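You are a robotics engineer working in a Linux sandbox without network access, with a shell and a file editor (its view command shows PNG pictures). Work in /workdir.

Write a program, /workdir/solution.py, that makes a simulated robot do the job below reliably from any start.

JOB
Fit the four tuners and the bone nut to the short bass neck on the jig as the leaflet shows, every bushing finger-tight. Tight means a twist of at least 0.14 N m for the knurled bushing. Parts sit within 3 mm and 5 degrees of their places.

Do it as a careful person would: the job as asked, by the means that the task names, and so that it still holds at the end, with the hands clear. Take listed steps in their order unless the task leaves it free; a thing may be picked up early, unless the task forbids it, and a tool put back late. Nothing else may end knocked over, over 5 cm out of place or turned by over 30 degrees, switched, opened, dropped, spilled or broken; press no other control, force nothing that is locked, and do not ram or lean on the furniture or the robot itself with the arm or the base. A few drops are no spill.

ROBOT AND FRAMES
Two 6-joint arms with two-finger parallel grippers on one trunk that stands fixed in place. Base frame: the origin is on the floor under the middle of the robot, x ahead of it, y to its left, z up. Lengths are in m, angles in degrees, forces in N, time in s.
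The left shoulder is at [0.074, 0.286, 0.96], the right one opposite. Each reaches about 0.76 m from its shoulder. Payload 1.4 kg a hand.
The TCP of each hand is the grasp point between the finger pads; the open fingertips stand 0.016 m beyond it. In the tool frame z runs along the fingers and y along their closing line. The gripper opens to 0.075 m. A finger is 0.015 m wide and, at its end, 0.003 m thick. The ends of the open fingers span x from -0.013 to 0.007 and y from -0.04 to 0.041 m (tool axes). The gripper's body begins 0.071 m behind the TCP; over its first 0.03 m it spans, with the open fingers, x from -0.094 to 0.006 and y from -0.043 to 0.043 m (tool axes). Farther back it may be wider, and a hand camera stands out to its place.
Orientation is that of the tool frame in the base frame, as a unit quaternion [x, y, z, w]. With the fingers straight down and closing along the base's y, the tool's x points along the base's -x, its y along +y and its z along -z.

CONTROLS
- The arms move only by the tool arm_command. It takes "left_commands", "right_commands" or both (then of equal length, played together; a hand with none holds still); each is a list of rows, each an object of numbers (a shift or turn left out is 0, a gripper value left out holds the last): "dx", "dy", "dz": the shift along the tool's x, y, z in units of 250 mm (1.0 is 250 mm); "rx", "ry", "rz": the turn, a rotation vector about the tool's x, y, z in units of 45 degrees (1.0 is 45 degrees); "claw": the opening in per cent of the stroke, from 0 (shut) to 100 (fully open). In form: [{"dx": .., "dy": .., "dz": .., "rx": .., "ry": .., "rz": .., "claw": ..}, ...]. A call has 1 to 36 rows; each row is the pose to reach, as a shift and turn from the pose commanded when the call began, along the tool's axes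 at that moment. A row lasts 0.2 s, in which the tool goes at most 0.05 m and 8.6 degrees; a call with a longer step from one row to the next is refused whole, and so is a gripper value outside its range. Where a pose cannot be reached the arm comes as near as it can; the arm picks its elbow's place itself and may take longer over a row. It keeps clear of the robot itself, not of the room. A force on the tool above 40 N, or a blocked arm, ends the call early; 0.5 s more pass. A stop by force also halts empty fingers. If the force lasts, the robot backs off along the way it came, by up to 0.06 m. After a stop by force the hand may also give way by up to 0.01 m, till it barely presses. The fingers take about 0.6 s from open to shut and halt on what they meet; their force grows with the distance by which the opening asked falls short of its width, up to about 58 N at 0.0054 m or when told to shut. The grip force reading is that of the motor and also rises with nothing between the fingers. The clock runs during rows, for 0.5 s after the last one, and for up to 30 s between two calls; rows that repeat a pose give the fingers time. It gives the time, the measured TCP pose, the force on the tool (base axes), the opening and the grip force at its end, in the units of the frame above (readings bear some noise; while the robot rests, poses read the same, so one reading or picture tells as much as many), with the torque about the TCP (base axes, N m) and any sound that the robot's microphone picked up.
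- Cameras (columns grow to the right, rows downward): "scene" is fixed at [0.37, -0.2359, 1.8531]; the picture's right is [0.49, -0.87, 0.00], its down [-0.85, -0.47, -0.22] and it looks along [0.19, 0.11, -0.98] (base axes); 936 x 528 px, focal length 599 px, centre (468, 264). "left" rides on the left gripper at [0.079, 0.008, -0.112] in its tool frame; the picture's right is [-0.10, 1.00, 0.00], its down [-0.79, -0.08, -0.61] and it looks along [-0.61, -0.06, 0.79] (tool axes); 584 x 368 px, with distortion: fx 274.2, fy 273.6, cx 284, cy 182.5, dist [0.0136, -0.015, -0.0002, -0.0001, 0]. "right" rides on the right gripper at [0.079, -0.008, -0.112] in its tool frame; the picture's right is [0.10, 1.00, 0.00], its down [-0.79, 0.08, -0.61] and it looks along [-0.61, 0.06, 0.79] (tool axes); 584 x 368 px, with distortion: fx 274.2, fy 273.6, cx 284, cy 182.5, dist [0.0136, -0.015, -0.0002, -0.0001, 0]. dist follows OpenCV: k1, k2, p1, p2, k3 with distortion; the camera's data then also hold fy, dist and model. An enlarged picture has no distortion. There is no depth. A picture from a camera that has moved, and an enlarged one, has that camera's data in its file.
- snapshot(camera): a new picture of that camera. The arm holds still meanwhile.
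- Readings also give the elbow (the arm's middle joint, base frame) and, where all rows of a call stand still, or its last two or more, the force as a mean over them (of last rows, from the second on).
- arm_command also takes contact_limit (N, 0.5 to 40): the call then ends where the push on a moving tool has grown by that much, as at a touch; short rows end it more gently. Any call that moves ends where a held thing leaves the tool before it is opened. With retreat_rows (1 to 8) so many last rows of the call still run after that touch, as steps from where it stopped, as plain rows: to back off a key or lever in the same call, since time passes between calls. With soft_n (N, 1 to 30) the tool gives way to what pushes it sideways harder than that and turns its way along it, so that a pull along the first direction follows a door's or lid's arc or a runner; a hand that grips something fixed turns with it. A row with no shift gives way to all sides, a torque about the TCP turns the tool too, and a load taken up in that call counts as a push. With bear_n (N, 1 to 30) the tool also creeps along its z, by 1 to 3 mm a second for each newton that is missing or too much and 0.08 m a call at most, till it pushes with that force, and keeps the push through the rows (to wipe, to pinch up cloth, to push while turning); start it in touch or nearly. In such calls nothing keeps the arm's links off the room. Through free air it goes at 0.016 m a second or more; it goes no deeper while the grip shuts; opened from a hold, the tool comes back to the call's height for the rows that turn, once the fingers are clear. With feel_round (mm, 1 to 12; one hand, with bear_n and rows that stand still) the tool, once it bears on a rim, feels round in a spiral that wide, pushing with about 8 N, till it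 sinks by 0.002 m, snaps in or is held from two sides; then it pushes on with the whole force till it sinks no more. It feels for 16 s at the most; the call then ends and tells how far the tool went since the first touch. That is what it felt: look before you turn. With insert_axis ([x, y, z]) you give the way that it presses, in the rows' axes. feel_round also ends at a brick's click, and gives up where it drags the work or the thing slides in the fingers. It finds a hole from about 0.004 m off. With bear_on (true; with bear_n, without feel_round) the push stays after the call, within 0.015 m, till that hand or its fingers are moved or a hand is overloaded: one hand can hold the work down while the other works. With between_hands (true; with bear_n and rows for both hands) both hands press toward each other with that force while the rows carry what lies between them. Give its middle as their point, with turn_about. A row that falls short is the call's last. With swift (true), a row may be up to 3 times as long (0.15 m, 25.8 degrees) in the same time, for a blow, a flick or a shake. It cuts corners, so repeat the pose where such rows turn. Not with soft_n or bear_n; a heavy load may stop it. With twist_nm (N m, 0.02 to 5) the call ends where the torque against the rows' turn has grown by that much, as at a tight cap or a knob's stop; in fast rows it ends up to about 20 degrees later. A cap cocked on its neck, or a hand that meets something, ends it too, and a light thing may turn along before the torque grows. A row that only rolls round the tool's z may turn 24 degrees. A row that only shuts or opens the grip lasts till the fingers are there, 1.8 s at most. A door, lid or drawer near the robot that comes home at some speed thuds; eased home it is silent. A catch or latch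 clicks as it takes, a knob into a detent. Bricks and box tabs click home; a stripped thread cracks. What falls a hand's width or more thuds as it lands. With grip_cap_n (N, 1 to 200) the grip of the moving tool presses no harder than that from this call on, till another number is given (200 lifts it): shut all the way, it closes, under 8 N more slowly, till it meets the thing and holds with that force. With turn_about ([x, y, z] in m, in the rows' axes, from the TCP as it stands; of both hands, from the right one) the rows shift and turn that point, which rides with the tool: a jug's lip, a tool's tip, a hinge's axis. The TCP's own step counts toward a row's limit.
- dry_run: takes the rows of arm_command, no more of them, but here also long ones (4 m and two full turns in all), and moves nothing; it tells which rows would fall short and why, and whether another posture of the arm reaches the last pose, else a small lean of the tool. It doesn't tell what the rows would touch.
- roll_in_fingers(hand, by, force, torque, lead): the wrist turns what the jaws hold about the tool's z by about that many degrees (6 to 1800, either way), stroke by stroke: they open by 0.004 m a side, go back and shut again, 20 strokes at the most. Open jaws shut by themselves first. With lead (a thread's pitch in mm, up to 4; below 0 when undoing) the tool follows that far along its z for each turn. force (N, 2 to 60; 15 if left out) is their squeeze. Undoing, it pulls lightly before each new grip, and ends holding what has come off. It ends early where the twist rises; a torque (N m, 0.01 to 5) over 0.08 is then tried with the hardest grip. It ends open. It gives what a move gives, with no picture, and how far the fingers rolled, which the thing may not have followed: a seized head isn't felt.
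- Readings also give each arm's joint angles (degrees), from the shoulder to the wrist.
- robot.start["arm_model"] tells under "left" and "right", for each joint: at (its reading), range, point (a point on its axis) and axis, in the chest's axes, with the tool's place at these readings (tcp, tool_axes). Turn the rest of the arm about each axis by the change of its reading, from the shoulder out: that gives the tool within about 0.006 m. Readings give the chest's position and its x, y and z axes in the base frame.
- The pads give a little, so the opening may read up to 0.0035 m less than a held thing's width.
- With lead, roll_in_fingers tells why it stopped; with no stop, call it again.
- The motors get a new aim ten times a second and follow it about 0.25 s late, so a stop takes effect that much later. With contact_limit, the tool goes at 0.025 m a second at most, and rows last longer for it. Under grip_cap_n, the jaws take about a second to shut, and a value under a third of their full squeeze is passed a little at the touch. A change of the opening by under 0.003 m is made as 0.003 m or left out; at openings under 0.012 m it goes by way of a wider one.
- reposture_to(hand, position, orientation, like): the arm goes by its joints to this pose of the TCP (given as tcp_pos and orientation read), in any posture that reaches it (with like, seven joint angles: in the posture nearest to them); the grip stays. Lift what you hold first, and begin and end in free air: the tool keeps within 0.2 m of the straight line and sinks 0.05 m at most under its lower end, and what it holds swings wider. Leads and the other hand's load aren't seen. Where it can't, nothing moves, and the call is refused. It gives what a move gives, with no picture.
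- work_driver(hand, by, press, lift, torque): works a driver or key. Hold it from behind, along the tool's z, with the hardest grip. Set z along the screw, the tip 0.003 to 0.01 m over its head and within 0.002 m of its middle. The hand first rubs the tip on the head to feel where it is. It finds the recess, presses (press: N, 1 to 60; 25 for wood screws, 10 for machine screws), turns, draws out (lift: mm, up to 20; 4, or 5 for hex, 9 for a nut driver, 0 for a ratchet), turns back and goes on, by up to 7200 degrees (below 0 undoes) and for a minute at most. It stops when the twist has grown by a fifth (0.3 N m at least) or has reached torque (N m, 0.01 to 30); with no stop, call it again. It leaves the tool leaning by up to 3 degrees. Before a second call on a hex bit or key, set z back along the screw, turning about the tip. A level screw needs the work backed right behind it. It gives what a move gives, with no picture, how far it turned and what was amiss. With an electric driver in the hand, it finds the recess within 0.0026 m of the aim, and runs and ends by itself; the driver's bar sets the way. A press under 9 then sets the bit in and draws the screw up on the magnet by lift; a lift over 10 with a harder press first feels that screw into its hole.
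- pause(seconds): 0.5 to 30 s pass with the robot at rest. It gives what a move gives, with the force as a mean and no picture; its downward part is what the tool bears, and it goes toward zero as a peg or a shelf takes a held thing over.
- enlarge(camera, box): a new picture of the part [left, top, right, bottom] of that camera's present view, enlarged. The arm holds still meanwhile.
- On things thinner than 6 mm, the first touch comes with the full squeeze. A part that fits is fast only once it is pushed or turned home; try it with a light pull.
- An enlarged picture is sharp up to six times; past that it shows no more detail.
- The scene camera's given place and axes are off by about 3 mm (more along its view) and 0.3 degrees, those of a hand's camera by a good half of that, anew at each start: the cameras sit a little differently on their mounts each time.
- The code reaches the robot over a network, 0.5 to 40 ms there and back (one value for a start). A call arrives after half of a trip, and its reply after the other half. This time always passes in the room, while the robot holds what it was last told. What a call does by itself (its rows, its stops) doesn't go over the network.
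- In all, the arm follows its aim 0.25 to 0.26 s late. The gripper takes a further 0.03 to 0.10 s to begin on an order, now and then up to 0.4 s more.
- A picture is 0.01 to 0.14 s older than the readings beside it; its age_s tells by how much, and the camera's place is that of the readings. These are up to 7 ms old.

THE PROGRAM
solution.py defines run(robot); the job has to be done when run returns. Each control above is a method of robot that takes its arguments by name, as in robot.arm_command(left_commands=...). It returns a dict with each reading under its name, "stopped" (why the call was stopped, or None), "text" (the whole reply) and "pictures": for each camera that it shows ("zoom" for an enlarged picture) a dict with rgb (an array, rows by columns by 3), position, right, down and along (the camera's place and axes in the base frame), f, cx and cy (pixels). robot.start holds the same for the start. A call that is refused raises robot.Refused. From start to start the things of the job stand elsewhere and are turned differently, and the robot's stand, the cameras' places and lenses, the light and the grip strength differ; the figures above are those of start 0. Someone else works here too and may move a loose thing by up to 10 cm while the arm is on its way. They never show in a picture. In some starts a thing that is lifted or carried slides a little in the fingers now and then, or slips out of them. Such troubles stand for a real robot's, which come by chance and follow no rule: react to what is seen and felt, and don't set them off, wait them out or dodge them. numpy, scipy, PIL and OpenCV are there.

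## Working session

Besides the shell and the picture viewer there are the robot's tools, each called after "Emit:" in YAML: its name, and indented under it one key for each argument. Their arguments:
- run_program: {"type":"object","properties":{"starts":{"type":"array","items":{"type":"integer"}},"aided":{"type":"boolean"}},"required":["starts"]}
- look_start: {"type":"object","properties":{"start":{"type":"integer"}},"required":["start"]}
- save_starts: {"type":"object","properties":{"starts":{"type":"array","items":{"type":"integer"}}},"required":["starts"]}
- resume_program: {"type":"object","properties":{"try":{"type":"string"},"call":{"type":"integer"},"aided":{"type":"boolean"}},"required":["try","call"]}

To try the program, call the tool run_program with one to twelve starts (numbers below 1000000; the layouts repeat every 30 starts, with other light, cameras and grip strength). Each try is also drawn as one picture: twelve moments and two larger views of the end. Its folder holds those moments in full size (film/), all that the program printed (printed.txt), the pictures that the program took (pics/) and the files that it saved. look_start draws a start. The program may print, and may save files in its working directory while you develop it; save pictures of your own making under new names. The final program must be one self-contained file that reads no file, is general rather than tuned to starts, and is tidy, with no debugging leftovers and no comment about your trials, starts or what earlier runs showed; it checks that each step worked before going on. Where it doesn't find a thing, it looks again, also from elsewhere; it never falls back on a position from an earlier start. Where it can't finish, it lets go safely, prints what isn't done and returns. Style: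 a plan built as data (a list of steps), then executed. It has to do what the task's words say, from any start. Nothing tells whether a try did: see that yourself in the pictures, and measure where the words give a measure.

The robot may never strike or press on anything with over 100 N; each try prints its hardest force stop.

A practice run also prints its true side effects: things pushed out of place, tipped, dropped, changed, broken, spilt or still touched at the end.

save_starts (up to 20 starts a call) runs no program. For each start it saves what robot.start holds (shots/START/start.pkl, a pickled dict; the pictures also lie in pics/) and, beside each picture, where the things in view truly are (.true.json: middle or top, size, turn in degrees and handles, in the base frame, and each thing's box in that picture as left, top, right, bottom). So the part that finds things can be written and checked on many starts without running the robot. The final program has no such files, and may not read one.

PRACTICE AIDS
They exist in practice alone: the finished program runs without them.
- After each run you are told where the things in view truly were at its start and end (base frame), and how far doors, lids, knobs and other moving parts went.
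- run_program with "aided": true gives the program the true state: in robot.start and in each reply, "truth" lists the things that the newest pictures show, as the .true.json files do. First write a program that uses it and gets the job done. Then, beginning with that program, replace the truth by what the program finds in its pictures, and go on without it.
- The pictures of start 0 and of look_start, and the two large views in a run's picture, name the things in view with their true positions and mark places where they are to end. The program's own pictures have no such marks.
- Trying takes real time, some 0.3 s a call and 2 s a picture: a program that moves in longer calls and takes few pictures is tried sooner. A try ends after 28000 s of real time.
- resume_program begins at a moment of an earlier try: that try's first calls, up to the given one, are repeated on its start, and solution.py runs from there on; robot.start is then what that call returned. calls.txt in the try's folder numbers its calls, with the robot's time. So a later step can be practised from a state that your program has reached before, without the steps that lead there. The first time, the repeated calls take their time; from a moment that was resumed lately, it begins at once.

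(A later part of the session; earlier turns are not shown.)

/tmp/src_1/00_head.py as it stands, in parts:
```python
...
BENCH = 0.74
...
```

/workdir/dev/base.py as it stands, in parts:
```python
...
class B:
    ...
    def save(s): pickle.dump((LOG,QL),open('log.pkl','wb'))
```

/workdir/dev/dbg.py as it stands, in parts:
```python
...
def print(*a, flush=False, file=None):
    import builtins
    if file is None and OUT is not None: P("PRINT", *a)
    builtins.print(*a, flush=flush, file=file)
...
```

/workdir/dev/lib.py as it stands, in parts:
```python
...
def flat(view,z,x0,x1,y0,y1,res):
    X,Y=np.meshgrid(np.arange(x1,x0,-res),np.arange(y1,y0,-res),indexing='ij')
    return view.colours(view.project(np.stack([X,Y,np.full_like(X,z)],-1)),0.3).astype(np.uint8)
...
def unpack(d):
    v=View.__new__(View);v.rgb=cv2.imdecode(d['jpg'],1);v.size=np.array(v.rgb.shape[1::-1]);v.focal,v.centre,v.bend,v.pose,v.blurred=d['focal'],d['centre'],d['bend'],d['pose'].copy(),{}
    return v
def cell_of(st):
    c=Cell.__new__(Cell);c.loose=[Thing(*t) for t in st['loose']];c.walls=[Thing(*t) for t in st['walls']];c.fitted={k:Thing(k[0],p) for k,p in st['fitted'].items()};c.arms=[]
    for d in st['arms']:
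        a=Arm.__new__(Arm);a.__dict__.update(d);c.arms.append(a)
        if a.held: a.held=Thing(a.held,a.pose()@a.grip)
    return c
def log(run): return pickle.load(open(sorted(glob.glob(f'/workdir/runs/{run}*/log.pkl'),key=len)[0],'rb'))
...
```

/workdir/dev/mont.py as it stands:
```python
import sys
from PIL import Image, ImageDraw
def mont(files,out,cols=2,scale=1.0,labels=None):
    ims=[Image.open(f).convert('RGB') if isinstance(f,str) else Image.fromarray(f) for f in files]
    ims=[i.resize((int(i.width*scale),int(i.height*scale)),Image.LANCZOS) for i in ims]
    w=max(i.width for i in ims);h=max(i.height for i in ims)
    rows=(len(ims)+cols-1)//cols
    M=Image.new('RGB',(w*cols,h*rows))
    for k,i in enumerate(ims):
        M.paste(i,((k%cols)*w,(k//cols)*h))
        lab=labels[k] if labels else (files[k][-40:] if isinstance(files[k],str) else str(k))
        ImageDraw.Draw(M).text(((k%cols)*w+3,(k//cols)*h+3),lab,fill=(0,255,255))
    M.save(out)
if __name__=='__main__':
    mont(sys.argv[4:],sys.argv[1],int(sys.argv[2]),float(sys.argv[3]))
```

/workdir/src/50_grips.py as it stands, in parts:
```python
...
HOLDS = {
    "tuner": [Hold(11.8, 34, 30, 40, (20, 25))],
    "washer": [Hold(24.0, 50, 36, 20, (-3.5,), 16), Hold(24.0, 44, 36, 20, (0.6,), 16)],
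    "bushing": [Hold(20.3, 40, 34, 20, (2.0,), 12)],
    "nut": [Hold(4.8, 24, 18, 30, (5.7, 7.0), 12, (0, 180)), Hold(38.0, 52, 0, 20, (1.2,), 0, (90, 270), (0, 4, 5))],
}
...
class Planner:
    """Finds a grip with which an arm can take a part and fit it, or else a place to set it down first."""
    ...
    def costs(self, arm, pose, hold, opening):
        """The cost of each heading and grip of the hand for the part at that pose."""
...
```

```bash
cd /workdir; cat src/20_vision.py; cat dev/lib.py
```

```text
# ---------------------------------------------------------------- laying shapes over pictures

class View:
    """A picture with its camera; the pose's axes are the picture's right, down and along."""

    def __init__(self, picture):
        self.rgb = np.ascontiguousarray(picture["rgb"], np.uint8)
        self.size = np.array(self.rgb.shape[1::-1])
        self.focal = np.array([picture["f"], picture.get("fy", picture["f"])], float)
        self.centre = np.array([picture["cx"], picture["cy"]], float)
        self.bend = np.asarray(picture.get("dist", (0, 0)), float)[:2]
        self.pose = np.eye(4)
        axes = np.stack([picture["right"], picture["down"], picture["along"]], 1)
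        self.pose[:3, :3] = Rotation.from_matrix(axes).as_matrix()
        self.pose[:3, 3] = picture["position"]
        self.blurred = {}

    def swell(self, flat):
        r2 = np.minimum((flat ** 2).sum(-1, keepdims=True), 2.0)
        return 1 + r2 * (self.bend[0] + r2 * self.bend[1])

    def depth(self, points):
        return (points - self.pose[:3, 3]) @ self.pose[:3, 2]

    def project(self, points):
        local = (np.asarray(points, float) - self.pose[:3, 3]) @ self.pose[:3, :3]
        flat = local[..., :2] / np.maximum(local[..., 2:], 1e-3)
        return flat * self.swell(flat) * self.focal + self.centre

    def rays(self, pixels):
        flat = (np.asarray(pixels, float) - self.centre) / self.focal
        flat = flat / self.swell(flat / self.swell(flat))
        return flat @ self.pose[:3, :2].T + self.pose[:3, 2]

    def shows(self, pixels, border=0):
        return ((pixels > border) & (pixels < self.size - border)).all(-1)

    def gain(self):
        """The factors that bring the bench top, which most of the work area shows, to its own colour."""
        level = np.stack(np.meshgrid(np.linspace(0.4, 0.8, 40), np.linspace(-0.5, 0.4, 80), BENCH), -1)
        pixels = self.project(level.reshape(-1, 3))
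        seen = self.colours(pixels[None], 2.0)[0, self.shows(pixels)]
        return np.float32(WOOD) / np.median(seen, axis=0).clip(20) if len(seen) else 1.0

    def colours(self, pixels, blur):
        if blur not in self.blurred:
            self.blurred[blur] = cv2.GaussianBlur(self.rgb, (0, 0), blur)
        return cv2.remap(self.blurred[blur], (pixels - 0.5).astype(np.float32), None,
                         cv2.INTER_LINEAR, borderMode=cv2.BORDER_REPLICATE).astype(np.float32)


def cast(view, things, pixels):
    """What each pixel should show: its depth, the solid's number and its colour (nan: a mirror)."""
    rays = view.rays(pixels)
    depth, owner = np.full(len(rays), 9.0), np.full(len(rays), -1)
    colour = np.tile(np.array(WALL, float), (len(rays), 1))
    number = -1
    for thing in things:
        eye, local = apply(inverse(thing.pose), view.pose[:3, 3]), rays @ thing.pose[:3, :3]
        for solid in thing.solids:
            number += 1
            corners = apply(thing.pose, solid.corners)
            ahead = view.depth(corners) > 0.01
            if not ahead.any():
                continue
            near = np.arange(len(rays))
            if ahead.all():
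                outline = view.project(corners)
                near = near[((pixels > outline.min(0) - 2) & (pixels < outline.max(0) + 2)).all(1)]
            if not len(near):
                continue
            slope = local[near] @ solid.planes[:, :3].T + 1e-12
            meets = -(solid.planes[:, :3] @ eye + solid.planes[:, 3]) / slope
            entries = np.where(slope < 0, meets, -9.0)
            face, entry = entries.argmax(1), entries.max(1)
            hit = (entry < np.where(slope > 0, meets, 9.0).min(1)) & (entry > 0) & (entry < depth[near])
            upward = solid.planes[face[hit], :3] @ thing.pose[2, :3]
            near = near[hit]
            depth[near], owner[near] = entry[hit], number
            shade = (0.65 + 0.35 * upward)[:, None]
            colour[near] = shade * solid.colour if solid.colour else np.nan
    return depth, owner, colour


class Edges:
    """Points on the visible edges of some things, with the change of colour expected at each."""

    def __init__(self, view, things, others, spacing=4.0):
        ends, owners, number = [np.zeros((0, 2, 3))], [np.zeros((0, 2), int)], -1
        for k, thing in enumerate(things):
            eye = apply(inverse(thing.pose), view.pose[:3, 3])
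            for solid in thing.solids:
                number += 1
                if len(solid.ends):
                    front = (solid.planes[:, :3] @ eye + solid.planes[:, 3] > 0)[solid.faces].sum(1)
                    seen = (front == 1) | ((front == 2) & solid.sharp)
                    ends.append(apply(thing.pose, solid.ends[seen]))
                    owners.append(np.tile([number, k], (seen.sum(), 1)))
        ends, owners = np.concatenate(ends), np.concatenate(owners)
        pixels = view.project(ends)
        keep = (view.depth(ends) > 0.02).all(1) & view.shows(pixels.mean(1), -0.3 * view.size[0])
        ends, owners, run = ends[keep], owners[keep], pixels[keep, 1] - pixels[keep, 0]
        lengths = np.linalg.norm(run, axis=1) + 1e-9
        marks = np.arange(spacing / 2, lengths.sum(), max(spacing, lengths.sum() / 2500))
        piece = np.searchsorted(lengths.cumsum(), marks)
        share = (lengths.cumsum()[piece] - marks) / lengths[piece]
        points = ends[piece, 1] + share[:, None] * (ends[piece, 0] - ends[piece, 1])
        normals = (run[piece] / lengths[piece, None])[:, ::-1] * [1, -1]
        pixels = view.project(points)
        sides = np.concatenate([pixels + 1.2 * normals, pixels - 1.2 * normals])
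        depth, owner, colour = (np.array(np.split(a, 2)) for a in cast(view, things + others, sides))
        own, mirror = owner == owners[piece, 0], np.isnan(colour[..., 0]).any(0)
        hidden = (~own & (depth < view.depth(points) - 0.004 - 3 * view.depth(points) ** 2
                          / view.focal[0] / np.abs(view.pose[2, 3] - points[:, 2]).clip(0.02))).any(0)
        contrast = np.nan_to_num(colour[0] - colour[1])
        strength = np.linalg.norm(contrast, axis=1)
        keep = (view.shows(pixels, 4) & own.any(0) & ~hidden
                & np.where(mirror, ~np.isnan(colour[..., 0]).all(0), strength > 25))
        self.view, self.points, self.normals = view, points[keep], normals[keep]
        self.contrast = (contrast / (strength[:, None] + 1e-9))[keep]
        self.mirror, self.thing = mirror[keep], owners[piece, 1][keep]

    def response(self, change):
        """How well changes of colour (edges by trials by 3) match what is expected, 0 to 1."""
        signed = np.einsum("ijk,ik->ij", change, self.contrast)
        value = np.where(self.mirror[:, None], 0.7 * np.linalg.norm(change, axis=2), signed)
        return value.clip(0) / (np.abs(value) + 12)

    def scores(self, moves, blur):
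        """The mean match of the edges after each of the moves."""
        scores = []
        for some in np.array_split(moves, len(moves) // 400 + 1):
            points = np.einsum("kab,ib->ika", some[:, :3, :3], self.points) + some[:, :3, 3]
            pixels, step = self.view.project(points), blur * self.normals[:, None]
            change = self.view.colours(pixels + step, blur) - self.view.colours(pixels - step, blur)
            scores.append((self.response(0.5 * change) * self.view.shows(pixels)).mean(0))
        return np.concatenate(scores)

    def offsets(self, move, reach):
        """How far along its normal each edge is found, and how clearly."""
        steps = np.arange(-reach - 2, reach + 2.01, 0.5)
        pixels = self.view.project(apply(move, self.points))[:, None] + steps[:, None] * self.normals[:, None]
        along = 1.5 * self.normals[:, None, ::-1] * [1, -1]
        profile = sum(self.view.colours(pixels + k * along, 0.7) for k in (-1, 0, 1)) / 3
        match, steps = self.response((profile[:, 3:] - profile[:, :-3]) / 1.5), steps[:-3] + 0.75
        left, middle, right = match[:, :-2], match[:, 1:-1], match[:, 2:]
        peaks = np.where((middle >= left) & (middle > right), middle, 0)
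        best = (peaks * np.exp(-0.5 * (steps[1:-1] / reach) ** 2)).argmax(1)
        a, b, c = (m[np.arange(len(best)), best] for m in (left, middle, right))
        found = steps[1:-1][best] + 0.25 * ((a - c) / np.minimum(a - 2 * b + c, -1e-6)).clip(-2, 2)
        return found, (2.5 * peaks[np.arange(len(best)), best] - 0.25).clip(0, 1)

    def jacobian(self, move, pivot):
        points = apply(move, self.points)
        here = self.view.project(points)
        slope = np.stack([((self.view.project(points + 1e-5 * axis) - here) * self.normals).sum(1)
                          for axis in np.eye(3)], 1) / 1e-5
        return np.hstack([slope, np.cross(points - pivot, slope)])


class Fit:
    """The move that lays some things over pictures of them, and how well it does.

    sigma holds the move to what is likely; information is what the pictures tell about it,
    and quality the share of the expected edges that is seen.
    """

    def __init__(self, views, things, others, pivot, sigma, reaches=(6, 3, 1.5), start=None):
        self.move = np.eye(4) if start is None else start
        self.information, self.quality, self.count = np.zeros((6, 6)), 0.0, 0
        self.shares = np.zeros((2, len(things)))
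        prior = np.diag(np.asarray(sigma) ** -2.0) if np.ndim(sigma) == 1 else np.linalg.inv(sigma)
        for reach in reaches:
            moved = [thing.moved(self.move) for thing in things]
            sets = [e for e in (Edges(view, moved, others) for view in views) if len(e.points)]
            if not sets:
                return
            base = inverse(self.move)
            for _ in range(3):
                since, centre = self.move @ base, apply(self.move, pivot)
                found, clear = map(np.concatenate, zip(*(e.offsets(since, reach) for e in sets)))
                jacobian = np.concatenate([e.jacobian(since, centre) for e in sets])
                so_far, step = gap(self.move @ shift(*pivot), shift(*pivot)), np.zeros(6)
                for width in (reach, 0.6 * reach, 0.4 * reach + 0.2):
                    weight = clear / (1 + ((found - jacobian @ step) / width) ** 2) ** 2
                    self.information = jacobian.T @ (jacobian * weight[:, None]) / (2 + reach) ** 2
                    pull = jacobian.T @ (weight * found) / (2 + reach) ** 2
                    step = np.linalg.solve(self.information + prior, pull - prior @ so_far)
                self.move = motion(step, centre) @ self.move
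        seen = clear * np.exp(-0.5 * ((found - jacobian @ step) / 1.2) ** 2)
        owner = np.concatenate([e.thing for e in sets])
        self.shares = np.array([np.bincount(owner, w, len(things)) for w in (seen, None)])
        self.quality, self.count = seen.mean(), len(seen)


def best_fit(views, things, others, pivot, sigma, moves, blur=2.0, tries=3):
    """Tries the moves on the first view and refines the best few that differ."""
    edges = Edges(views[0], things, others)
    if len(edges.points) < 10:
        return Fit(views, things, others, pivot, sigma)
    edges = Edges(views[0], things, others, 4.0 * max(1, len(edges.points) / 250))
    scores, fits = edges.scores(moves, blur), []
    probes = edges.points[::len(edges.points) // 6 + 1]
    places = views[0].project(np.einsum("kab,ib->kia", moves[:, :3, :3], probes) + moves[:, None, :3, 3])
    for _ in range(tries):
        best = scores.argmax()
        if fits and scores[best] < 0.75 * top:
            break
        top = top if fits else scores[best]
        fits.append(Fit(views, things, others, pivot, sigma, (3 * blur, 2 * blur, 3, 1.5), moves[best]))
        scores[np.linalg.norm(places - places[best], axis=2).mean(1) < 3 * blur] = -1
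    most = max(fit.count for fit in fits) + 1
    return max(fits, key=lambda fit: fit.quality * min(1, fit.count / most / 0.7))


def grid(pivot, axes, spans, steps):
    """Moves along and about the given axes: spans and steps hold three shifts and three turns."""
    ranges = [np.arange(-round(span / step), round(span / step) + 1) * step if span else [0.0]
              for span, step in zip(spans, steps)]
    twists = np.stack(np.meshgrid(*ranges), -1).reshape(-1, 2, 3) @ axes.T
    return motion(twists.reshape(-1, 6), pivot)


def scatter(pivot, sigma, count=600):
    """Moves of a likely size, the first of them none at all."""
    sizes = np.linspace(0, 2, count)[:, None] ** 0.5
    return motion(np.random.default_rng(0).normal(size=(count, 6)) * sigma * sizes, pivot)


def slopes(picture, hue, low, high):
    """Which way a map grows in that hue between two levels, with strong edges counting alike."""
    grey = np.clip((picture @ np.float32(hue) - low) / (high - low), 0.1, 0.9).astype(np.float32)
    slope = np.stack(np.gradient(cv2.GaussianBlur(grey, (0, 0), 1.2)), -1)
    return slope / (np.linalg.norm(slope, axis=2, keepdims=True) + 0.15)


def likely_poses(view, model, top, hue, yaws, region, step=0.0015):
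    """Where and how turned a thing, lying as the model does, best matches the picture."""
    corners = apply(model.pose, np.concatenate([solid.corners for solid in model.solids]))
    radius = int(min(np.linalg.norm(corners[:, :2], axis=1).max(), 0.2) / step) + 4
    size = (np.subtract(region[1], region[0]) / step).astype(int) + 1
    x, y = np.meshgrid(*(region[0][i] + step * np.arange(-radius, size[i] + radius) for i in (0, 1)),
                       indexing="ij")
    level = np.stack([x, y, np.full_like(x, BENCH + top * MM)], -1)
    shown = view.shows(view.project(level), 2) & (view.depth(level) > 0.02)
    eye = View({"rgb": np.zeros((2 * radius + 1,) * 2 + (3,)), "f": 5 / step, "cx": radius, "cy": radius,
                "position": (0, 0, level[0, 0, 2] + 5), "right": (0, 1, 0), "down": (1, 0, 0),
                "along": (0, 0, -1)})
    drawn = cast(eye, [model, Thing("bench", standing(0, 0))], np.indices(eye.size).T.reshape(-1, 2))[2]
    drawn = np.where(np.isnan(drawn), STEEL, drawn).reshape(eye.rgb.shape).astype(np.float32)
    low, high = np.dot(WOOD, hue), (drawn @ hue).max()
    field = slopes(view.colours(view.project(level), 0.7) * view.gain(), hue, low, high) * shown[..., None]
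    best, best_yaw = np.full(size, -1.0), np.zeros(size)
    for yaw in yaws:
        spin = cv2.getRotationMatrix2D((radius, radius), float(yaw), 1)
        pattern = slopes(cv2.warpAffine(drawn, spin, drawn.shape[:2], borderValue=WOOD), hue, low, high)
        score = cv2.matchTemplate(field, pattern, cv2.TM_CCORR) / (pattern ** 2).sum()
        best_yaw[score > best], best = yaw, np.maximum(score, best)
    peaks = np.argwhere((best >= cv2.dilate(best, np.ones((9, 9)))) & (best > 0.25))
    return [(shift(*(region[0] + step * peak)) @ turn("z", best_yaw[tuple(peak)]) @ model.pose,
             best[tuple(peak)]) for peak in peaks[np.argsort(-best[tuple(peaks.T)])]]
import glob,pickle,json,time,sys
for _f in sorted(glob.glob('/workdir/src/*.py')): exec(compile(open(_f).read(),_f,'exec'))
from PIL import Image
from mont import mont
np.set_printoptions(linewidth=200,suppress=True,precision=2)
def truth(s): return json.load(open(f'/workdir/shots/{s}/pics/000_scene.true.json'))['things']
def overlay(view,things,others=(),k=1,crop=None,flip=False,spacing=4):
    im=view.rgb.clip(0,255).astype(np.uint8)
    im=cv2.resize(im,None,fx=k,fy=k,interpolation=cv2.INTER_CUBIC)
    e=Edges(view,list(things),list(others),spacing)
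    if len(e.points):
        f,c=e.offsets(np.eye(4),2)
        for p,ff,cc in zip(view.project(e.points),f,c):
            col=(0,255,0) if cc>0.3 and abs(ff)<1 else (255,0,0) if cc>0.3 else (0,80,255)
            x,y=int(p[0]*k),int(p[1]*k); im[max(y-(k>1),0):y+1,max(x-(k>1),0):x+1]=col
    if crop is not None: im=im[crop[1]*k:crop[3]*k,crop[0]*k:crop[2]*k]
    return np.ascontiguousarray(im[::-1,::-1] if flip else im)
def flat(view,z,x0,x1,y0,y1,res):
    X,Y=np.meshgrid(np.arange(x1,x0,-res),np.arange(y1,y0,-res),indexing='ij')
    return view.colours(view.project(np.stack([X,Y,np.full_like(X,z)],-1)),0.3).astype(np.uint8)
def from_truth(T):
    out=[]
    for t in T:
        c=t['centre'];n=t['name'];y=t['yaw']
        if n=='short bass neck': out.append(Thing('neck',standing(c[0],c[1],y+90)@shift(0.0175,0.2645)))
        if n=='bass tuner': out.append(Thing('tuner',standing(c[0],c[1],y+90)@shift(-0.0205)))
        if n=='washer': out.append(Thing('washer',standing(c[0],c[1],0,0.015)))
        if n=='knurled bushing': out.append(Thing('bushing',standing(c[0],c[1])))
        if n=='bone nut': out.append(Thing('nut',standing(c[0],c[1],y+90)))
    w=[t for t in out if t.kind=='washer']
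    out.append(Thing('rest',standing(*w[0].place[:2],np.degrees(np.arctan2(*(w[0].place-w[-1].place)[[1,0]]))-90)))
    return out
BENCHT=Thing('bench',standing(0.6,0))
def unpack(d):
    v=View.__new__(View);v.rgb=cv2.imdecode(d['jpg'],1);v.size=np.array(v.rgb.shape[1::-1]);v.focal,v.centre,v.bend,v.pose,v.blurred=d['focal'],d['centre'],d['bend'],d['pose'].copy(),{}
    return v
def cell_of(st):
    c=Cell.__new__(Cell);c.loose=[Thing(*t) for t in st['loose']];c.walls=[Thing(*t) for t in st['walls']];c.fitted={k:Thing(k[0],p) for k,p in st['fitted'].items()};c.arms=[]
    for d in st['arms']:
        a=Arm.__new__(Arm);a.__dict__.update(d);c.arms.append(a)
        if a.held: a.held=Thing(a.held,a.pose()@a.grip)
    return c
def log(run): return pickle.load(open(sorted(glob.glob(f'/workdir/runs/{run}*/log.pkl'),key=len)[0],'rb'))
def shown(e,k=1,crop=None,bare=False):
    c=cell_of(e.get('after',e['state']));v=unpack(e['view']);T=c.things+[a.held for a in c.arms if a.held]
    for a in c.arms:
        if a.name==e['arm']: v.pose=a.pose()@a.mount
        if a.mount is not None: T+=hand_parts(a.pose(),a.width)
    return overlay(v,[] if bare else T,[GROUND],k,crop,bool(e['arm']))
```

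```bash
cd /workdir; for s in 3 9 15 16 5 2; do echo "== $s"; ls -la --time-style=+%H:%M:%S runs/035_start$s/pics | awk '{print $6, $7}' | grep png | sort | awk 'NR==1 || NR%40==0 {printf "%s %s | ", $1, $2}'; echo; tail -1 runs/035_start$s/log.txt; grep -c . runs/035_start$s/calls.txt; grep STEP runs/035_start$s/log.txt | awk '{printf "%s%s ", $1, $2}'; echo; done
```

```text
== 3
00:00:00 000_left.png | 00:00:00 119_left.png | 00:00:00 233_left.png | 00:00:00 375_left.png | 00:00:00 503_left.png | 00:00:00 641_left.png | 
[722 1821s] LEFT []
722
[00s] [3853s] [6184s] [82116s] [106150s] [143194s] [164226s] [187259s] [210292s] [234327s] [260365s] [330648s] [349679s] [4271000s] [4491034s] [5151296s] [5641393s] [6511713s] 
== 9
00:00:00 000_left.png | 00:00:00 1021_left.png | 00:00:00 1148_left.png | 00:00:00 214_right.png | 00:00:00 350_left.png | 00:00:00 483_left.png | 00:00:00 595_left.png | 00:00:00 735_left.png | 00:00:00 860_zoom.png | 00:00:00 975_left.png | 
[1122 2447s] LEFT []
1122
[00s] [74114s] [134200s] [155232s] [178266s] [224336s] [247371s] [272407s] [298443s] [322476s] [355521s] [492909s] [535991s] [6421345s] [6841426s] [7881753s] [8561867s] [10392321s] 
== 15
00:00:00 000_left.png | 00:00:00 120_left.png | 00:00:00 256_left.png | 00:00:00 392_left.png | 00:00:00 509_left.png | 00:00:00 627_left.png | 00:00:00 752_zoom.png | 00:00:00 792_zoom.png | 
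[738 1636s] LEFT ['bushing 4 on its post', 'bushing 4 tight', 'the nut in its slot']
738
[00s] [4563s] [83109s] [105142s] [125173s] [161222s] [180251s] [202283s] [231323s] [255358s] [280393s] [394773s] [424815s] [5411220s] [5751264s] [6741597s] 
== 16
00:00:00 000_left.png | 00:00:00 130_left.png | 00:00:00 259_left.png | 00:00:00 399_left.png | 00:00:00 563_left.png | 00:00:00 691_left.png | 
[716 1810s] LEFT []
716
[00s] [64100s] [85130s] [106163s] [136203s] [172249s] [194283s] [215315s] [238349s] [260382s] [288422s] [370704s] [395740s] [4881077s] [5151114s] [5911428s] [6171464s] [6911772s] 
== 5
00:00:00 000_left.png | 00:00:00 122_left.png | 00:00:00 231_left.png | 00:00:00 366_left.png | 00:00:00 500_left.png | 00:00:00 619_left.png | 00:00:00 743_left.png | 00:00:00 881_left.png | 
[875 2264s] LEFT []
875
[00s] [4156s] [6390s] [88124s] [107154s] [150205s] [176242s] [199274s] [221305s] [244338s] [270373s] [385737s] [414776s] [4981140s] [5621251s] [6991741s] [7431821s] [8302184s] 
== 2
00:00:00 000_left.png | 00:00:00 116_left.png | 00:00:00 233_zoom.png | 00:00:00 312_zoom.png | 
[307 338s] LEFT ['washer 1 on its post', 'washer 2 on its post', 'washer 3 on its post', 'washer 4 on its post', 'bushing 1 on its post', 'bushing 1 tight', 'bushing 2 on its post', 'bushing 2 tight', 'bushing 3 on its post', 'bushing 3 tight', 'bushing 4 on its post', 'bushing 4 tight', 'the nut in its slot']
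307
[00s] [4863s] [128168s] [147196s] [187245s] [240305s] 
```

```bash
cd /workdir; cat runs/035_start2/printed.txt; tail -60 runs/035_start2/log.txt
```

```text
tuner 2 in its pocket: the left arm was stopped: stopped in row 10 (left hand): the held thing left the tool; the commanded pose is now the measured one
washer 1 on its post: the left arm was stopped: stopped in row 4 (left hand): the held thing left the tool; the commanded pose is now the measured one
washer 1 on its post: no arm can take the washer where it has to go
washer 1 on its post: no arm can take the washer where it has to go
washer 1 on its post: no arm can take the washer where it has to go
washer 1 on its post: no arm can take the washer where it has to go
washer 1 on its post: no arm can take the washer where it has to go
[210 274s]   head [ 3.2 -1.4 49.8  1.4 -2.3  0.2] w 44.5 F [-5.6, 1.6, -4.0] lag [ 0.  -1.  -0.7 -2.4  0.4  0.2]
[210 274s]  settle [-0.3  0.5 -1.8 -0.8 -0.9 -0.2]
[211 276s]  press [ -5.6   1.4 -17.9   0.6   1.9  -0. ] of 24.8 F [-1.1, 0.0, -2.5] part [658.5 364.3  60.3]
[212 276s] look l [-0.   0.1  0.2  0.  -0.   0. ] q 0.69 n 249 cpu 0.1 el 43/37 c 6
[213 276s]  refit neck [ 0.1  0.3  0.3  0.  -0.   0. ] q 0.81 n 1077 at [-2.8  0.8 61. ]
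[213 276s]   head [-2.7  0.6 34.5  2.1 -0.5  0.2] w 44.5 F [-1.1, 0.0, -2.5] lag [-0.   0.7 -1.5 -2.1 -0.5 -0.3]
[215 279s] look l [ 0.2 -0.   0.1 -0.   0.   0. ] q 0.66 n 215 cpu 0.2 el 44/39 c 6
[216 279s]  refit neck [ 0.1  0.2  0.8  0.  -0.1  0. ] q 0.80 n 1062 at [-4.   1.2 85.5]
[216 279s]   head [-4.   1.  59.5  1.8 -1.7  0.2] w 44.5 F [-2.0, 0.5, -4.1] lag [ 0.   0.8 -2.7 -1.4 -0.6 -0.2]
[221 285s]  settle [  8.9  -2.7 -11.5  -1.5  -2.4  -0.2] -> [-2.5  1.6  1.1 -0.5  0.6 -0.1] 5 steps FAILED
[222 285s] look l [ 0.   0.1 -0.3  0.  -0.  -0. ] q 0.61 n 208 cpu 0.2 el 46/41 c 6
[223 285s]  refit neck [-0.3  0.5 -2.2 -0.2  0.   0. ] q 0.81 n 1010 at [ 4.8 -1.5 70.1]
[223 285s]   head [ 4.5 -1.7 44.9  1.  -3.5  0.2] w 44.5 F [1.2, 0.0, -3.1] lag [-0.  -0.7 -1.1 -3.   0.1 -0.5]
[225 288s]  settle [-2.8  1.1  3.1 -0.3  0.9 -0.2] -> [ 0.6  0.3  0.6 -0.7  0.1 -0.2] 2 steps 
[226 288s] look l [ 0.1  0.1 -0.1  0.   0.   0. ] q 0.65 n 215 cpu 0.2 el 46/41 c 6
[227 288s]  refit neck [-0.1  0.7  1.   0.2  0.1  0.1] q 0.80 n 1055 at [ 1.8 -0.1 74.1]
[227 288s]   head [ 1.8 -0.3 48.2  1.6 -3.   0.3] w 44.5 F [-2.9, 0.6, -3.2] lag [-0.   0.1 -0.9 -2.1  0.2 -0.4]
[227 288s]  settle [ 0.8 -0.5 -0.2 -1.  -0.1 -0.3]
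[228 291s]  press [ -4.3   0.9 -20.1   0.7   1.8  -0.1] of 23.2 F [-1.0, -0.2, -2.0] part [658.7 364.9  56.9]
[229 291s] look l [ 0.1  0.2  0.3  0.  -0.1  0. ] q 0.66 n 244 cpu 0.2 el 46/41 c 6
[230 291s]  refit neck [-0.2  0.2 -0.2 -0.   0.1  0. ] q 0.81 n 1069 at [-2.6  1.4 57.1]
[230 291s]   head [-2.5  1.2 30.4  2.2 -1.2  0.2] w 44.5 F [-1.0, -0.2, -2.0] lag [-0.1  0.2 -0.7 -1.9 -0.5 -0.2]
[231 291s] look l [ 0.   0.2  0.1  0.  -0.   0. ] q 0.68 n 244 cpu 0.2 el 46/41 c 6
[232 291s]  refit neck [ 0.1 -0.2 -0.3 -0.1 -0.  -0. ] q 0.81 n 1071 at [-2.6  1.4 56.9]
[232 291s]   head [-2.5  1.1 30.3  2.2 -1.2  0.2] w 44.5 F [-1.0, -0.2, -2.0] lag [-0.1  0.2 -0.7 -1.9 -0.5 -0.2]
[234 294s] look l [-0.3 -0.   0.3 -0.   0.   0. ] q 0.66 n 237 cpu 0.2 el 46/41 c 6
[235 294s]  refit neck [ 3.2 -1.2 -8.4 -1.5  0.2 -0.6] q 0.81 n 939 at [ 0.1 -0.3 25.8]
[235 294s]   head [ 0.1 -0.4  1.4  0.4 -0.9  0.1] w 44.5 F [1.0, -0.4, -2.3] lag [ 0.1  0.4 -1.2 -1.1 -0.5 -1. ]
[237 297s]  fingers 58.2 -> 58.5  0 N
[240 305s]  accept neck [-0.1 -0.2  0.   0.   0.   0.1] True
[240 305s] ABOVE neck True q 0.94 n 427
[240 305s] STEP washer 1 on its post
[240 305s] LEG washer left 411,117 y-48 l32 -> 657,364 y-0 l32 w 24.0 tilt 0.0 last cost 1.0 cpu 1.3
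[242 312s] look l [-1.2 -1.6  0.  -0.1  0.2 -0.3] q 0.80 n 724 cpu 0.5 el 125/124 c 6
[242 312s]  refit rest [ 0.   0.2 -0.  -0.   0.   0.2] q 0.77 n 333 at [-246.3 -250.3   -0. ]
[243 314s]  settle [ 3.   2.2  3.2 -0.2 -1.1  0.2] -> [ 2.5  2.2  2.9 -0.3 -0.9  0.3] 1 steps 
[245 316s] look l [ 0.1  0.5 -0.2 -0.  -0.   0. ] q 0.74 n 511 cpu 0.4 el 125/124 c 6
[245 316s]  refit rest [-0.1 -0.5 -0.  -0.   0.   0. ] q 0.70 n 230 at [-246.4 -250.7   -0. ]
[249 321s]  settle [ 4.3  0.3 -1.5 -0.4 -1.2  0.3] -> [-1.2  0.1  0.1  0.8 -0.5  0. ] 4 steps 
[250 325s]  fingers 17.0 -> 22.6  17 N
[251 326s]   ! stopped in row 4 (left hand): the held thing left the tool; the commanded pose is now the measured one []
[251 326s]   HALT time_s: 326.4 | left_tcp_pos: [0.4108, 0.1147, 0.7892] | left_orientation: [0.353, 0.888, -0.129, 0.264] | left_ft_force: [2.0, -0.7, -2.3] | left_mean force: [0.73, -0.4, -1.15] | left_moment: [0.0, -0.04, 0.0] | left_grip_width: 0.0172 | left_grip_force: 0.0
[251 326s] PRINT washer 1 on its post: the left arm was stopped: stopped in row 4 (left hand): the held thing left the tool; the commanded pose is now the measured one
[253 329s]  fingers 29.2 -> 29.3  0 N
[258 338s] ABOVE washer False q 0.14 n 98
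[267 338s] SURVEY [('washer', 4), ('bushing', 4), ('rest', 1), ('nut', 1)]
[267 338s] PRINT washer 1 on its post: no arm can take the washer where it has to go
[268 338s] ABOVE washer False q 0.15 n 93
[277 338s] SURVEY [('washer', 4), ('bushing', 4), ('rest', 1), ('nut', 1)]
[277 338s] PRINT washer 1 on its post: no arm can take the washer where it has to go
[278 338s] ABOVE washer False q 0.16 n 92
[287 338s] SURVEY [('washer', 4), ('bushing', 4), ('rest', 1), ('nut', 1)]
[287 338s] PRINT washer 1 on its post: no arm can take the washer where it has to go
[288 338s] ABOVE washer False q 0.19 n 90
[297 338s] SURVEY [('washer', 4), ('bushing', 4), ('rest', 1), ('nut', 1)]
[297 338s] PRINT washer 1 on its post: no arm can take the washer where it has to go
[298 338s] ABOVE washer False q 0.17 n 92
[307 338s] SURVEY [('washer', 4), ('bushing', 4), ('rest', 1), ('nut', 1)]
[307 338s] PRINT washer 1 on its post: no arm can take the washer where it has to go
[307 338s] LEFT ['washer 1 on its post', 'washer 2 on its post', 'washer 3 on its post', 'washer 4 on its post', 'bushing 1 on its post', 'bushing 1 tight', 'bushing 2 on its post', 'bushing 2 tight', 'bushing 3 on its post', 'bushing 3 tight', 'bushing 4 on its post', 'bushing 4 tight', 'the nut in its slot']
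```

```bash
cd /workdir; grep -l "left the tool" runs/*/log.txt; echo; grep -H "PRINT" runs/03[0-5]*/log.txt | cut -c1-190 | grep -v "no arm can"; echo; for d in runs/0[23]*; do echo -n "$(basename $d) "; done
```

```text
runs/020_start1/log.txt
runs/022_start1/log.txt
runs/023_start1/log.txt
runs/024_start2/log.txt
runs/024_start3/log.txt
runs/024_start9/log.txt
runs/035_start16/log.txt
runs/035_start2/log.txt
runs/035_start9/log.txt

runs/031_start11/log.txt:[186 285s] PRINT the neck over the posts: the right arm was stopped: stopped in row 7 (right hand): the arm was blocked; the commanded pose is now the measured one
runs/031_start11/log.txt:[229 340s] PRINT the neck over the posts: the right arm was stopped: stopped in row 3 (right hand): the arm was blocked; the commanded pose is now the measured one
runs/031_start4/log.txt:[296 455s] PRINT bushing 2 on its post: the bushing is not where it was
runs/032_start0/log.txt:[413 656s] PRINT bushing 1 on its post: the bushing is not where it was
runs/032_start1/log.txt:[106 148s] PRINT tuner 3 in its pocket: the tuner is not where it was
runs/032_start1/log.txt:[315 443s] PRINT washer 2 on its post: the washer does not sit in its place
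runs/032_start1/log.txt:[415 567s] PRINT washer 4 on its post: no loose washer is to be seen
runs/032_start1/log.txt:[429 578s] PRINT washer 4 on its post: no loose washer is to be seen
runs/032_start1/log.txt:[438 578s] PRINT washer 4 on its post: no loose washer is to be seen
runs/032_start1/log.txt:[447 578s] PRINT washer 4 on its post: no loose washer is to be seen
runs/032_start1/log.txt:[456 578s] PRINT washer 4 on its post: no loose washer is to be seen
runs/032_start12/log.txt:[116 138s] PRINT tuner 2 in its pocket: the tuner does not go into its place
runs/032_start7/log.txt:[372 577s] PRINT bushing 4 on its post: the hand does not get to the bushing
runs/032_start7/log.txt:[404 618s] PRINT bushing 4 on its post: the hand does not get to the bushing
runs/032_start7/log.txt:[437 659s] PRINT bushing 4 on its post: the hand does not get to the bushing
runs/032_start7/log.txt:[512 754s] PRINT the nut in its slot: the hand does not get to the nut
runs/032_start7/log.txt:[546 793s] PRINT the nut in its slot: the hand does not get to the nut
runs/032_start7/log.txt:[579 832s] PRINT the nut in its slot: the hand does not get to the nut
runs/032_start7/log.txt:[611 869s] PRINT the nut in its slot: the hand does not get to the nut
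runs/032_start7/log.txt:[645 908s] PRINT the nut in its slot: the hand does not get to the nut
runs/032_start8/log.txt:[453 710s] PRINT bushing 4 on its post: the bushing does not sit in its place
runs/032_start8/log.txt:[462 710s] PRINT bushing 4 on its post: no loose bushing is to be seen
runs/032_start8/log.txt:[471 710s] PRINT bushing 4 on its post: no loose bushing is to be seen
runs/032_start8/log.txt:[480 710s] PRINT bushing 4 on its post: no loose bushing is to be seen
runs/032_start8/log.txt:[489 710s] PRINT bushing 4 on its post: no loose bushing is to be seen
runs/034_start1/log.txt:[20 29s] PRINT tuner 1 in its pocket: the tuner is not where it was
runs/034_start12/log.txt:[254 377s] PRINT bushing 2 on its post: the bushing is not where it was
runs/034_start12/log.txt:[456 686s] PRINT the nut in its slot: the left arm was stopped: stopped in row 3 (left hand): the force on the tool passed its limit at 40 N (the readings are from a
runs/034_start5/log.txt:[115 122s] PRINT tuner 1 in its pocket: the tuner does not go into its place
runs/034_start5/log.txt:[207 224s] PRINT tuner 1 in its pocket: the tuner does not go into its place
runs/034_start5/log.txt:[310 336s] PRINT tuner 1 in its pocket: the left arm was stopped: stopped in row 1 (left hand): the force on the tool passed its limit at 40 N (the readings are from 
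runs/034_start5/log.txt:[736 802s] PRINT tuner 1 in its pocket: the tuner does not go into its place
runs/034_start5/log.txt:[796 892s] PRINT tuner 3 in its pocket: no loose tuner is to be seen
runs/034_start5/log.txt:[809 902s] PRINT tuner 3 in its pocket: no loose tuner is to be seen
runs/034_start5/log.txt:[818 902s] PRINT tuner 3 in its pocket: no loose tuner is to be seen
runs/034_start5/log.txt:[827 902s] PRINT tuner 3 in its pocket: no loose tuner is to be seen
runs/034_start5/log.txt:[836 902s] PRINT tuner 3 in its pocket: no loose tuner is to be seen
runs/034_start7/log.txt:[386 576s] PRINT the nut in its slot: the hand does not get to the nut
runs/034_start8/log.txt:[342 535s] PRINT bushing 4 on its post: the bushing is not where it was
runs/035_start15/log.txt:[352 693s] PRINT bushing 1 tight: the left camera does not show what it should
runs/035_start15/log.txt:[502 1145s] PRINT bushing 2 tight: the left camera does not show what it should
runs/035_start15/log.txt:[683 1625s] PRINT bushing 4 on its post: the bushing is not where it was
runs/035_start2/log.txt:[57 82s] PRINT tuner 2 in its pocket: the left arm was stopped: stopped in row 10 (left hand): the held thing left the tool; the commanded pose is now the measured on
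runs/035_start2/log.txt:[251 326s] PRINT washer 1 on its post: the left arm was stopped: stopped in row 4 (left hand): the held thing left the tool; the commanded pose is now the measured on
runs/035_start5/log.txt:[524 1201s] PRINT bushing 3 on its post: the bushing is not where it was
runs/035_start9/log.txt:[455 846s] PRINT bushing 1 tight: the fingers do not get round the bushing
runs/035_start9/log.txt:[791 1768s] PRINT bushing 4 on its post: the bushing is not where it was
runs/035_start9/log.txt:[923 2045s] PRINT bushing 4 tight: the left arm was stopped: stopped in row 5 (left hand): the force on the tool passed its limit at 40 N (the readings are from after
runs/035_start9/log.txt:[1003 2260s] PRINT bushing 4 tight: the left camera does not show what it should

020_start1 021_start1 022_start1 023_start1 024_start0 024_start2 024_start3 024_start9 025_start3 026_start0 026_start10 026_start11 026_start4 026_start5 026_start6 026_start7 026_start8 027_start4 028_start4 029_start11 029_start4 030_start4 030_start5 031_start11 031_start4 031_start5 032_start0 032_start1 032_start12 032_start13 032_start14 032_start6 032_start7 032_start8 033_start1 034_start1 034_start10 034_start11 034_start12 034_start4 034_start5 034_start7 034_start8 035_start15 035_start16 035_start2 035_start3 035_start5 035_start9 
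```

View /workdir/runs/035_start2/film.png

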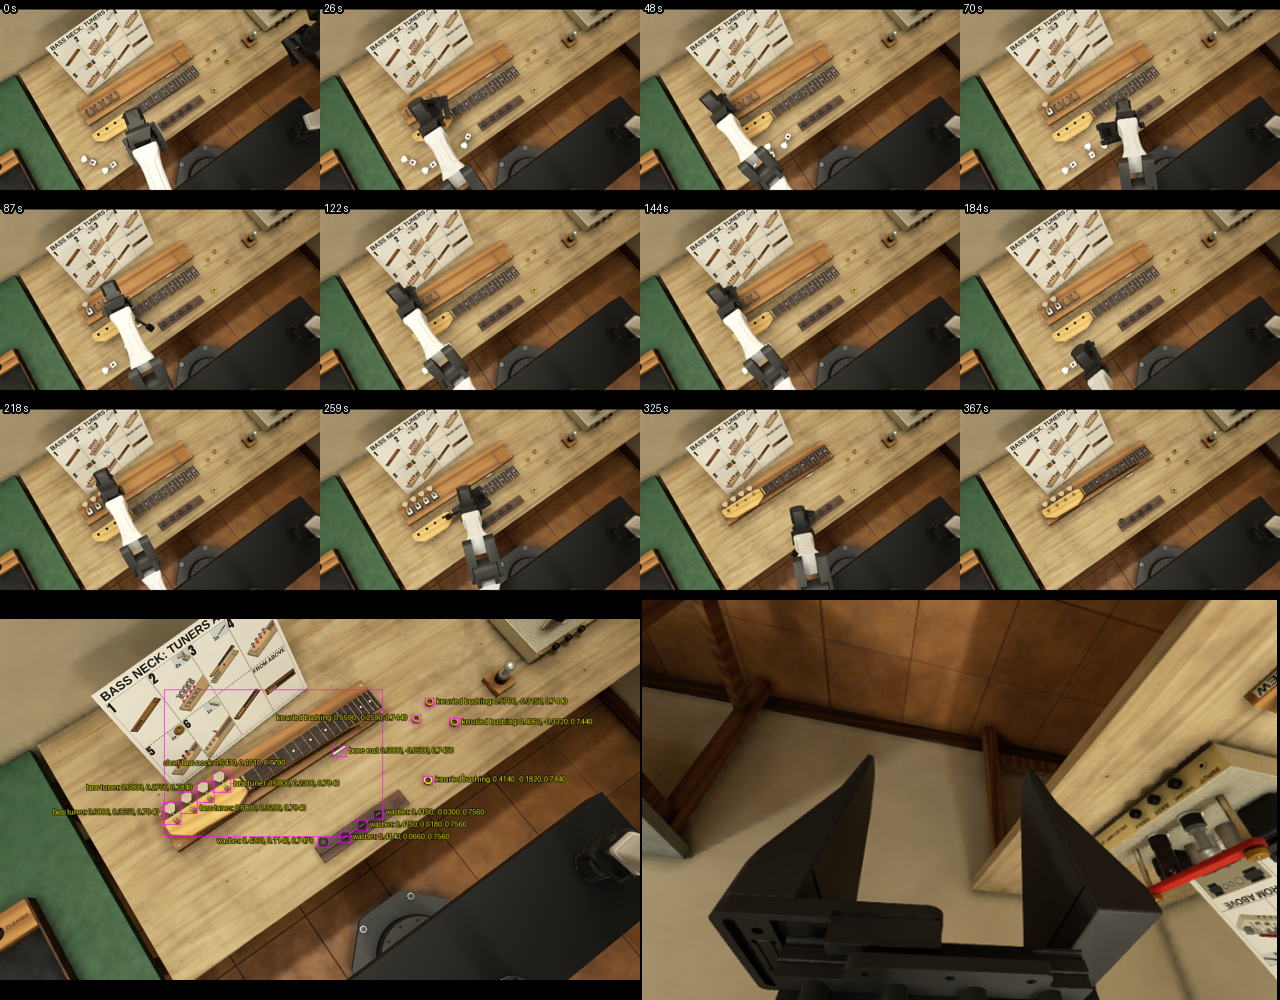

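```bash
cd /workdir; tail -32 runs/035_start15/log.txt | cut -c1-200; cd dev; cat > t83.py <<'E'
from lib import *
L=log('035_start15'); e=[x for x in L if x['tag']=='end'][-1]
c=cell_of(e['state']); c.missed=[]
for t in c.loose+c.walls: print(t.kind,t.place)
p=[t for t in c.loose if t.kind=='bushing'][0]
for walls in (c.walls,c.walls[:1]):
    c.walls=walls; pl=Planner(c,p); h=HOLDS['bushing'][0]
    for a in c.arms:
        T=pl.costs(a,p.pose,h,h.opening); print(a.name,np.isfinite(T).sum(),T.min())
v=unpack([x for x in L if x['tag']=='panorama'][-1]['view'])
Image.fromarray(flat(v,BENCH,0.25,0.95,-0.85,0.0,0.0008)).save('/tmp/a.png')
E
python t83.py
```

```text
[667 1585s] look l [-0.3  0.2 -0.8  0.   0.   0. ] q 0.65 n 514 cpu 0.3 el 54/50 c 5
[668 1588s] STROKE f200 short w 19.5 start [ 1.5 -1.   0. ] 1 trim [-2.1 -2.8 -3.2] end [-0.  -1.3 -0.1] h 0.7 twist 0.18
[670 1590s] look l [-0.  -0.1 -0.2  0.   0.   0. ] q 0.68 n 513 cpu 0.3 el 53/50 c 5
[671 1594s] STROKE f200 short w 19.5 start [-0.5  0.4 -1.5] 1 trim [-2.3 -2.6 -3.8] end [ 1.1 -0.5 -2.4] h 0.3 twist 0.27
[672 1595s]  fingers 34.0 -> 33.5  0 N
[674 1597s] look l [-0.9 -1.9 -1.5  0.1 -0.  -0.2] q 0.79 n 430 cpu 0.6 el 77/75 c 5
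[674 1597s] STEP bushing 4 on its post
[674 1597s] LEG bushing right 530,-271 y108 l0 -> 440,71 y150 l0 w 20.3 tilt 0 stage cost 4.3 cpu 3.0
[677 1612s] look r [-7.7 -7.  -0.3 -1.1  2.  -1.4] q 0.91 n 159 cpu 0.6 el 86/84 c 7
[679 1615s] look r [ 1.1 -2.1  2.6  0.4 -0.4  1.1] q 0.86 n 556 cpu 0.7 el 92/91 c 8
[681 1619s] look r [ 0.5 -0.9 -0.2 -0.1  0.2  0.1] q 0.85 n 739 cpu 0.5 el 94/93 c 8
[681 1619s] LEG bushing right 530,-274 y66 l16 -> 441,70 y6 l16 w 20.3 tilt 0 stage cost 4.6 cpu 2.7
[683 1625s] look r [ 0.5 -1.6 -0.8 -0.1 -0.3 -0. ] q 0.42 n 140 cpu 0.2 el 78/75 c 7
[683 1625s]  refit bushing [0. 0. 0. 0. 0. 0.] q 0.05 n 68 at [-176.4 -682.8   -0. ]
[683 1625s] PRINT bushing 4 on its post: the bushing is not where it was
[685 1628s]  fingers 52.0 -> 52.0  0 N
[689 1636s] ABOVE bushing False q 0.16 n 125
[698 1636s] SURVEY [('rest', 1), ('nut', 1), ('bushing', 1)]
[698 1636s] PRINT bushing 4 on its post: no arm can take the bushing where it has to go
[699 1636s] ABOVE bushing False q 0.19 n 132
[708 1636s] SURVEY [('rest', 1), ('nut', 1), ('bushing', 1)]
[708 1636s] PRINT bushing 4 on its post: no arm can take the bushing where it has to go
[709 1636s] ABOVE bushing False q 0.19 n 132
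[718 1636s] SURVEY [('rest', 1), ('nut', 1), ('bushing', 1)]
[718 1636s] PRINT bushing 4 on its post: no arm can take the bushing where it has to go
[719 1636s] ABOVE bushing False q 0.16 n 126
[728 1636s] SURVEY [('rest', 1), ('nut', 1), ('bushing', 1)]
[728 1636s] PRINT bushing 4 on its post: no arm can take the bushing where it has to go
[729 1636s] ABOVE bushing False q 0.15 n 125
[738 1636s] SURVEY [('rest', 1), ('nut', 1), ('bushing', 1)]
[738 1636s] PRINT bushing 4 on its post: no arm can take the bushing where it has to go
[738 1636s] LEFT ['bushing 4 on its post', 'bushing 4 tight', 'the nut in its slot']
rest [0.49 0.13 0.74]
nut [ 0.56 -0.12  0.74]
bushing [ 0.54 -0.36  0.74]
rear [0.71 0.41 0.74]
side [ 0.71 -0.33  0.74]
left 0 inf
right 0 inf
left 0 inf
right 512 0.0
```

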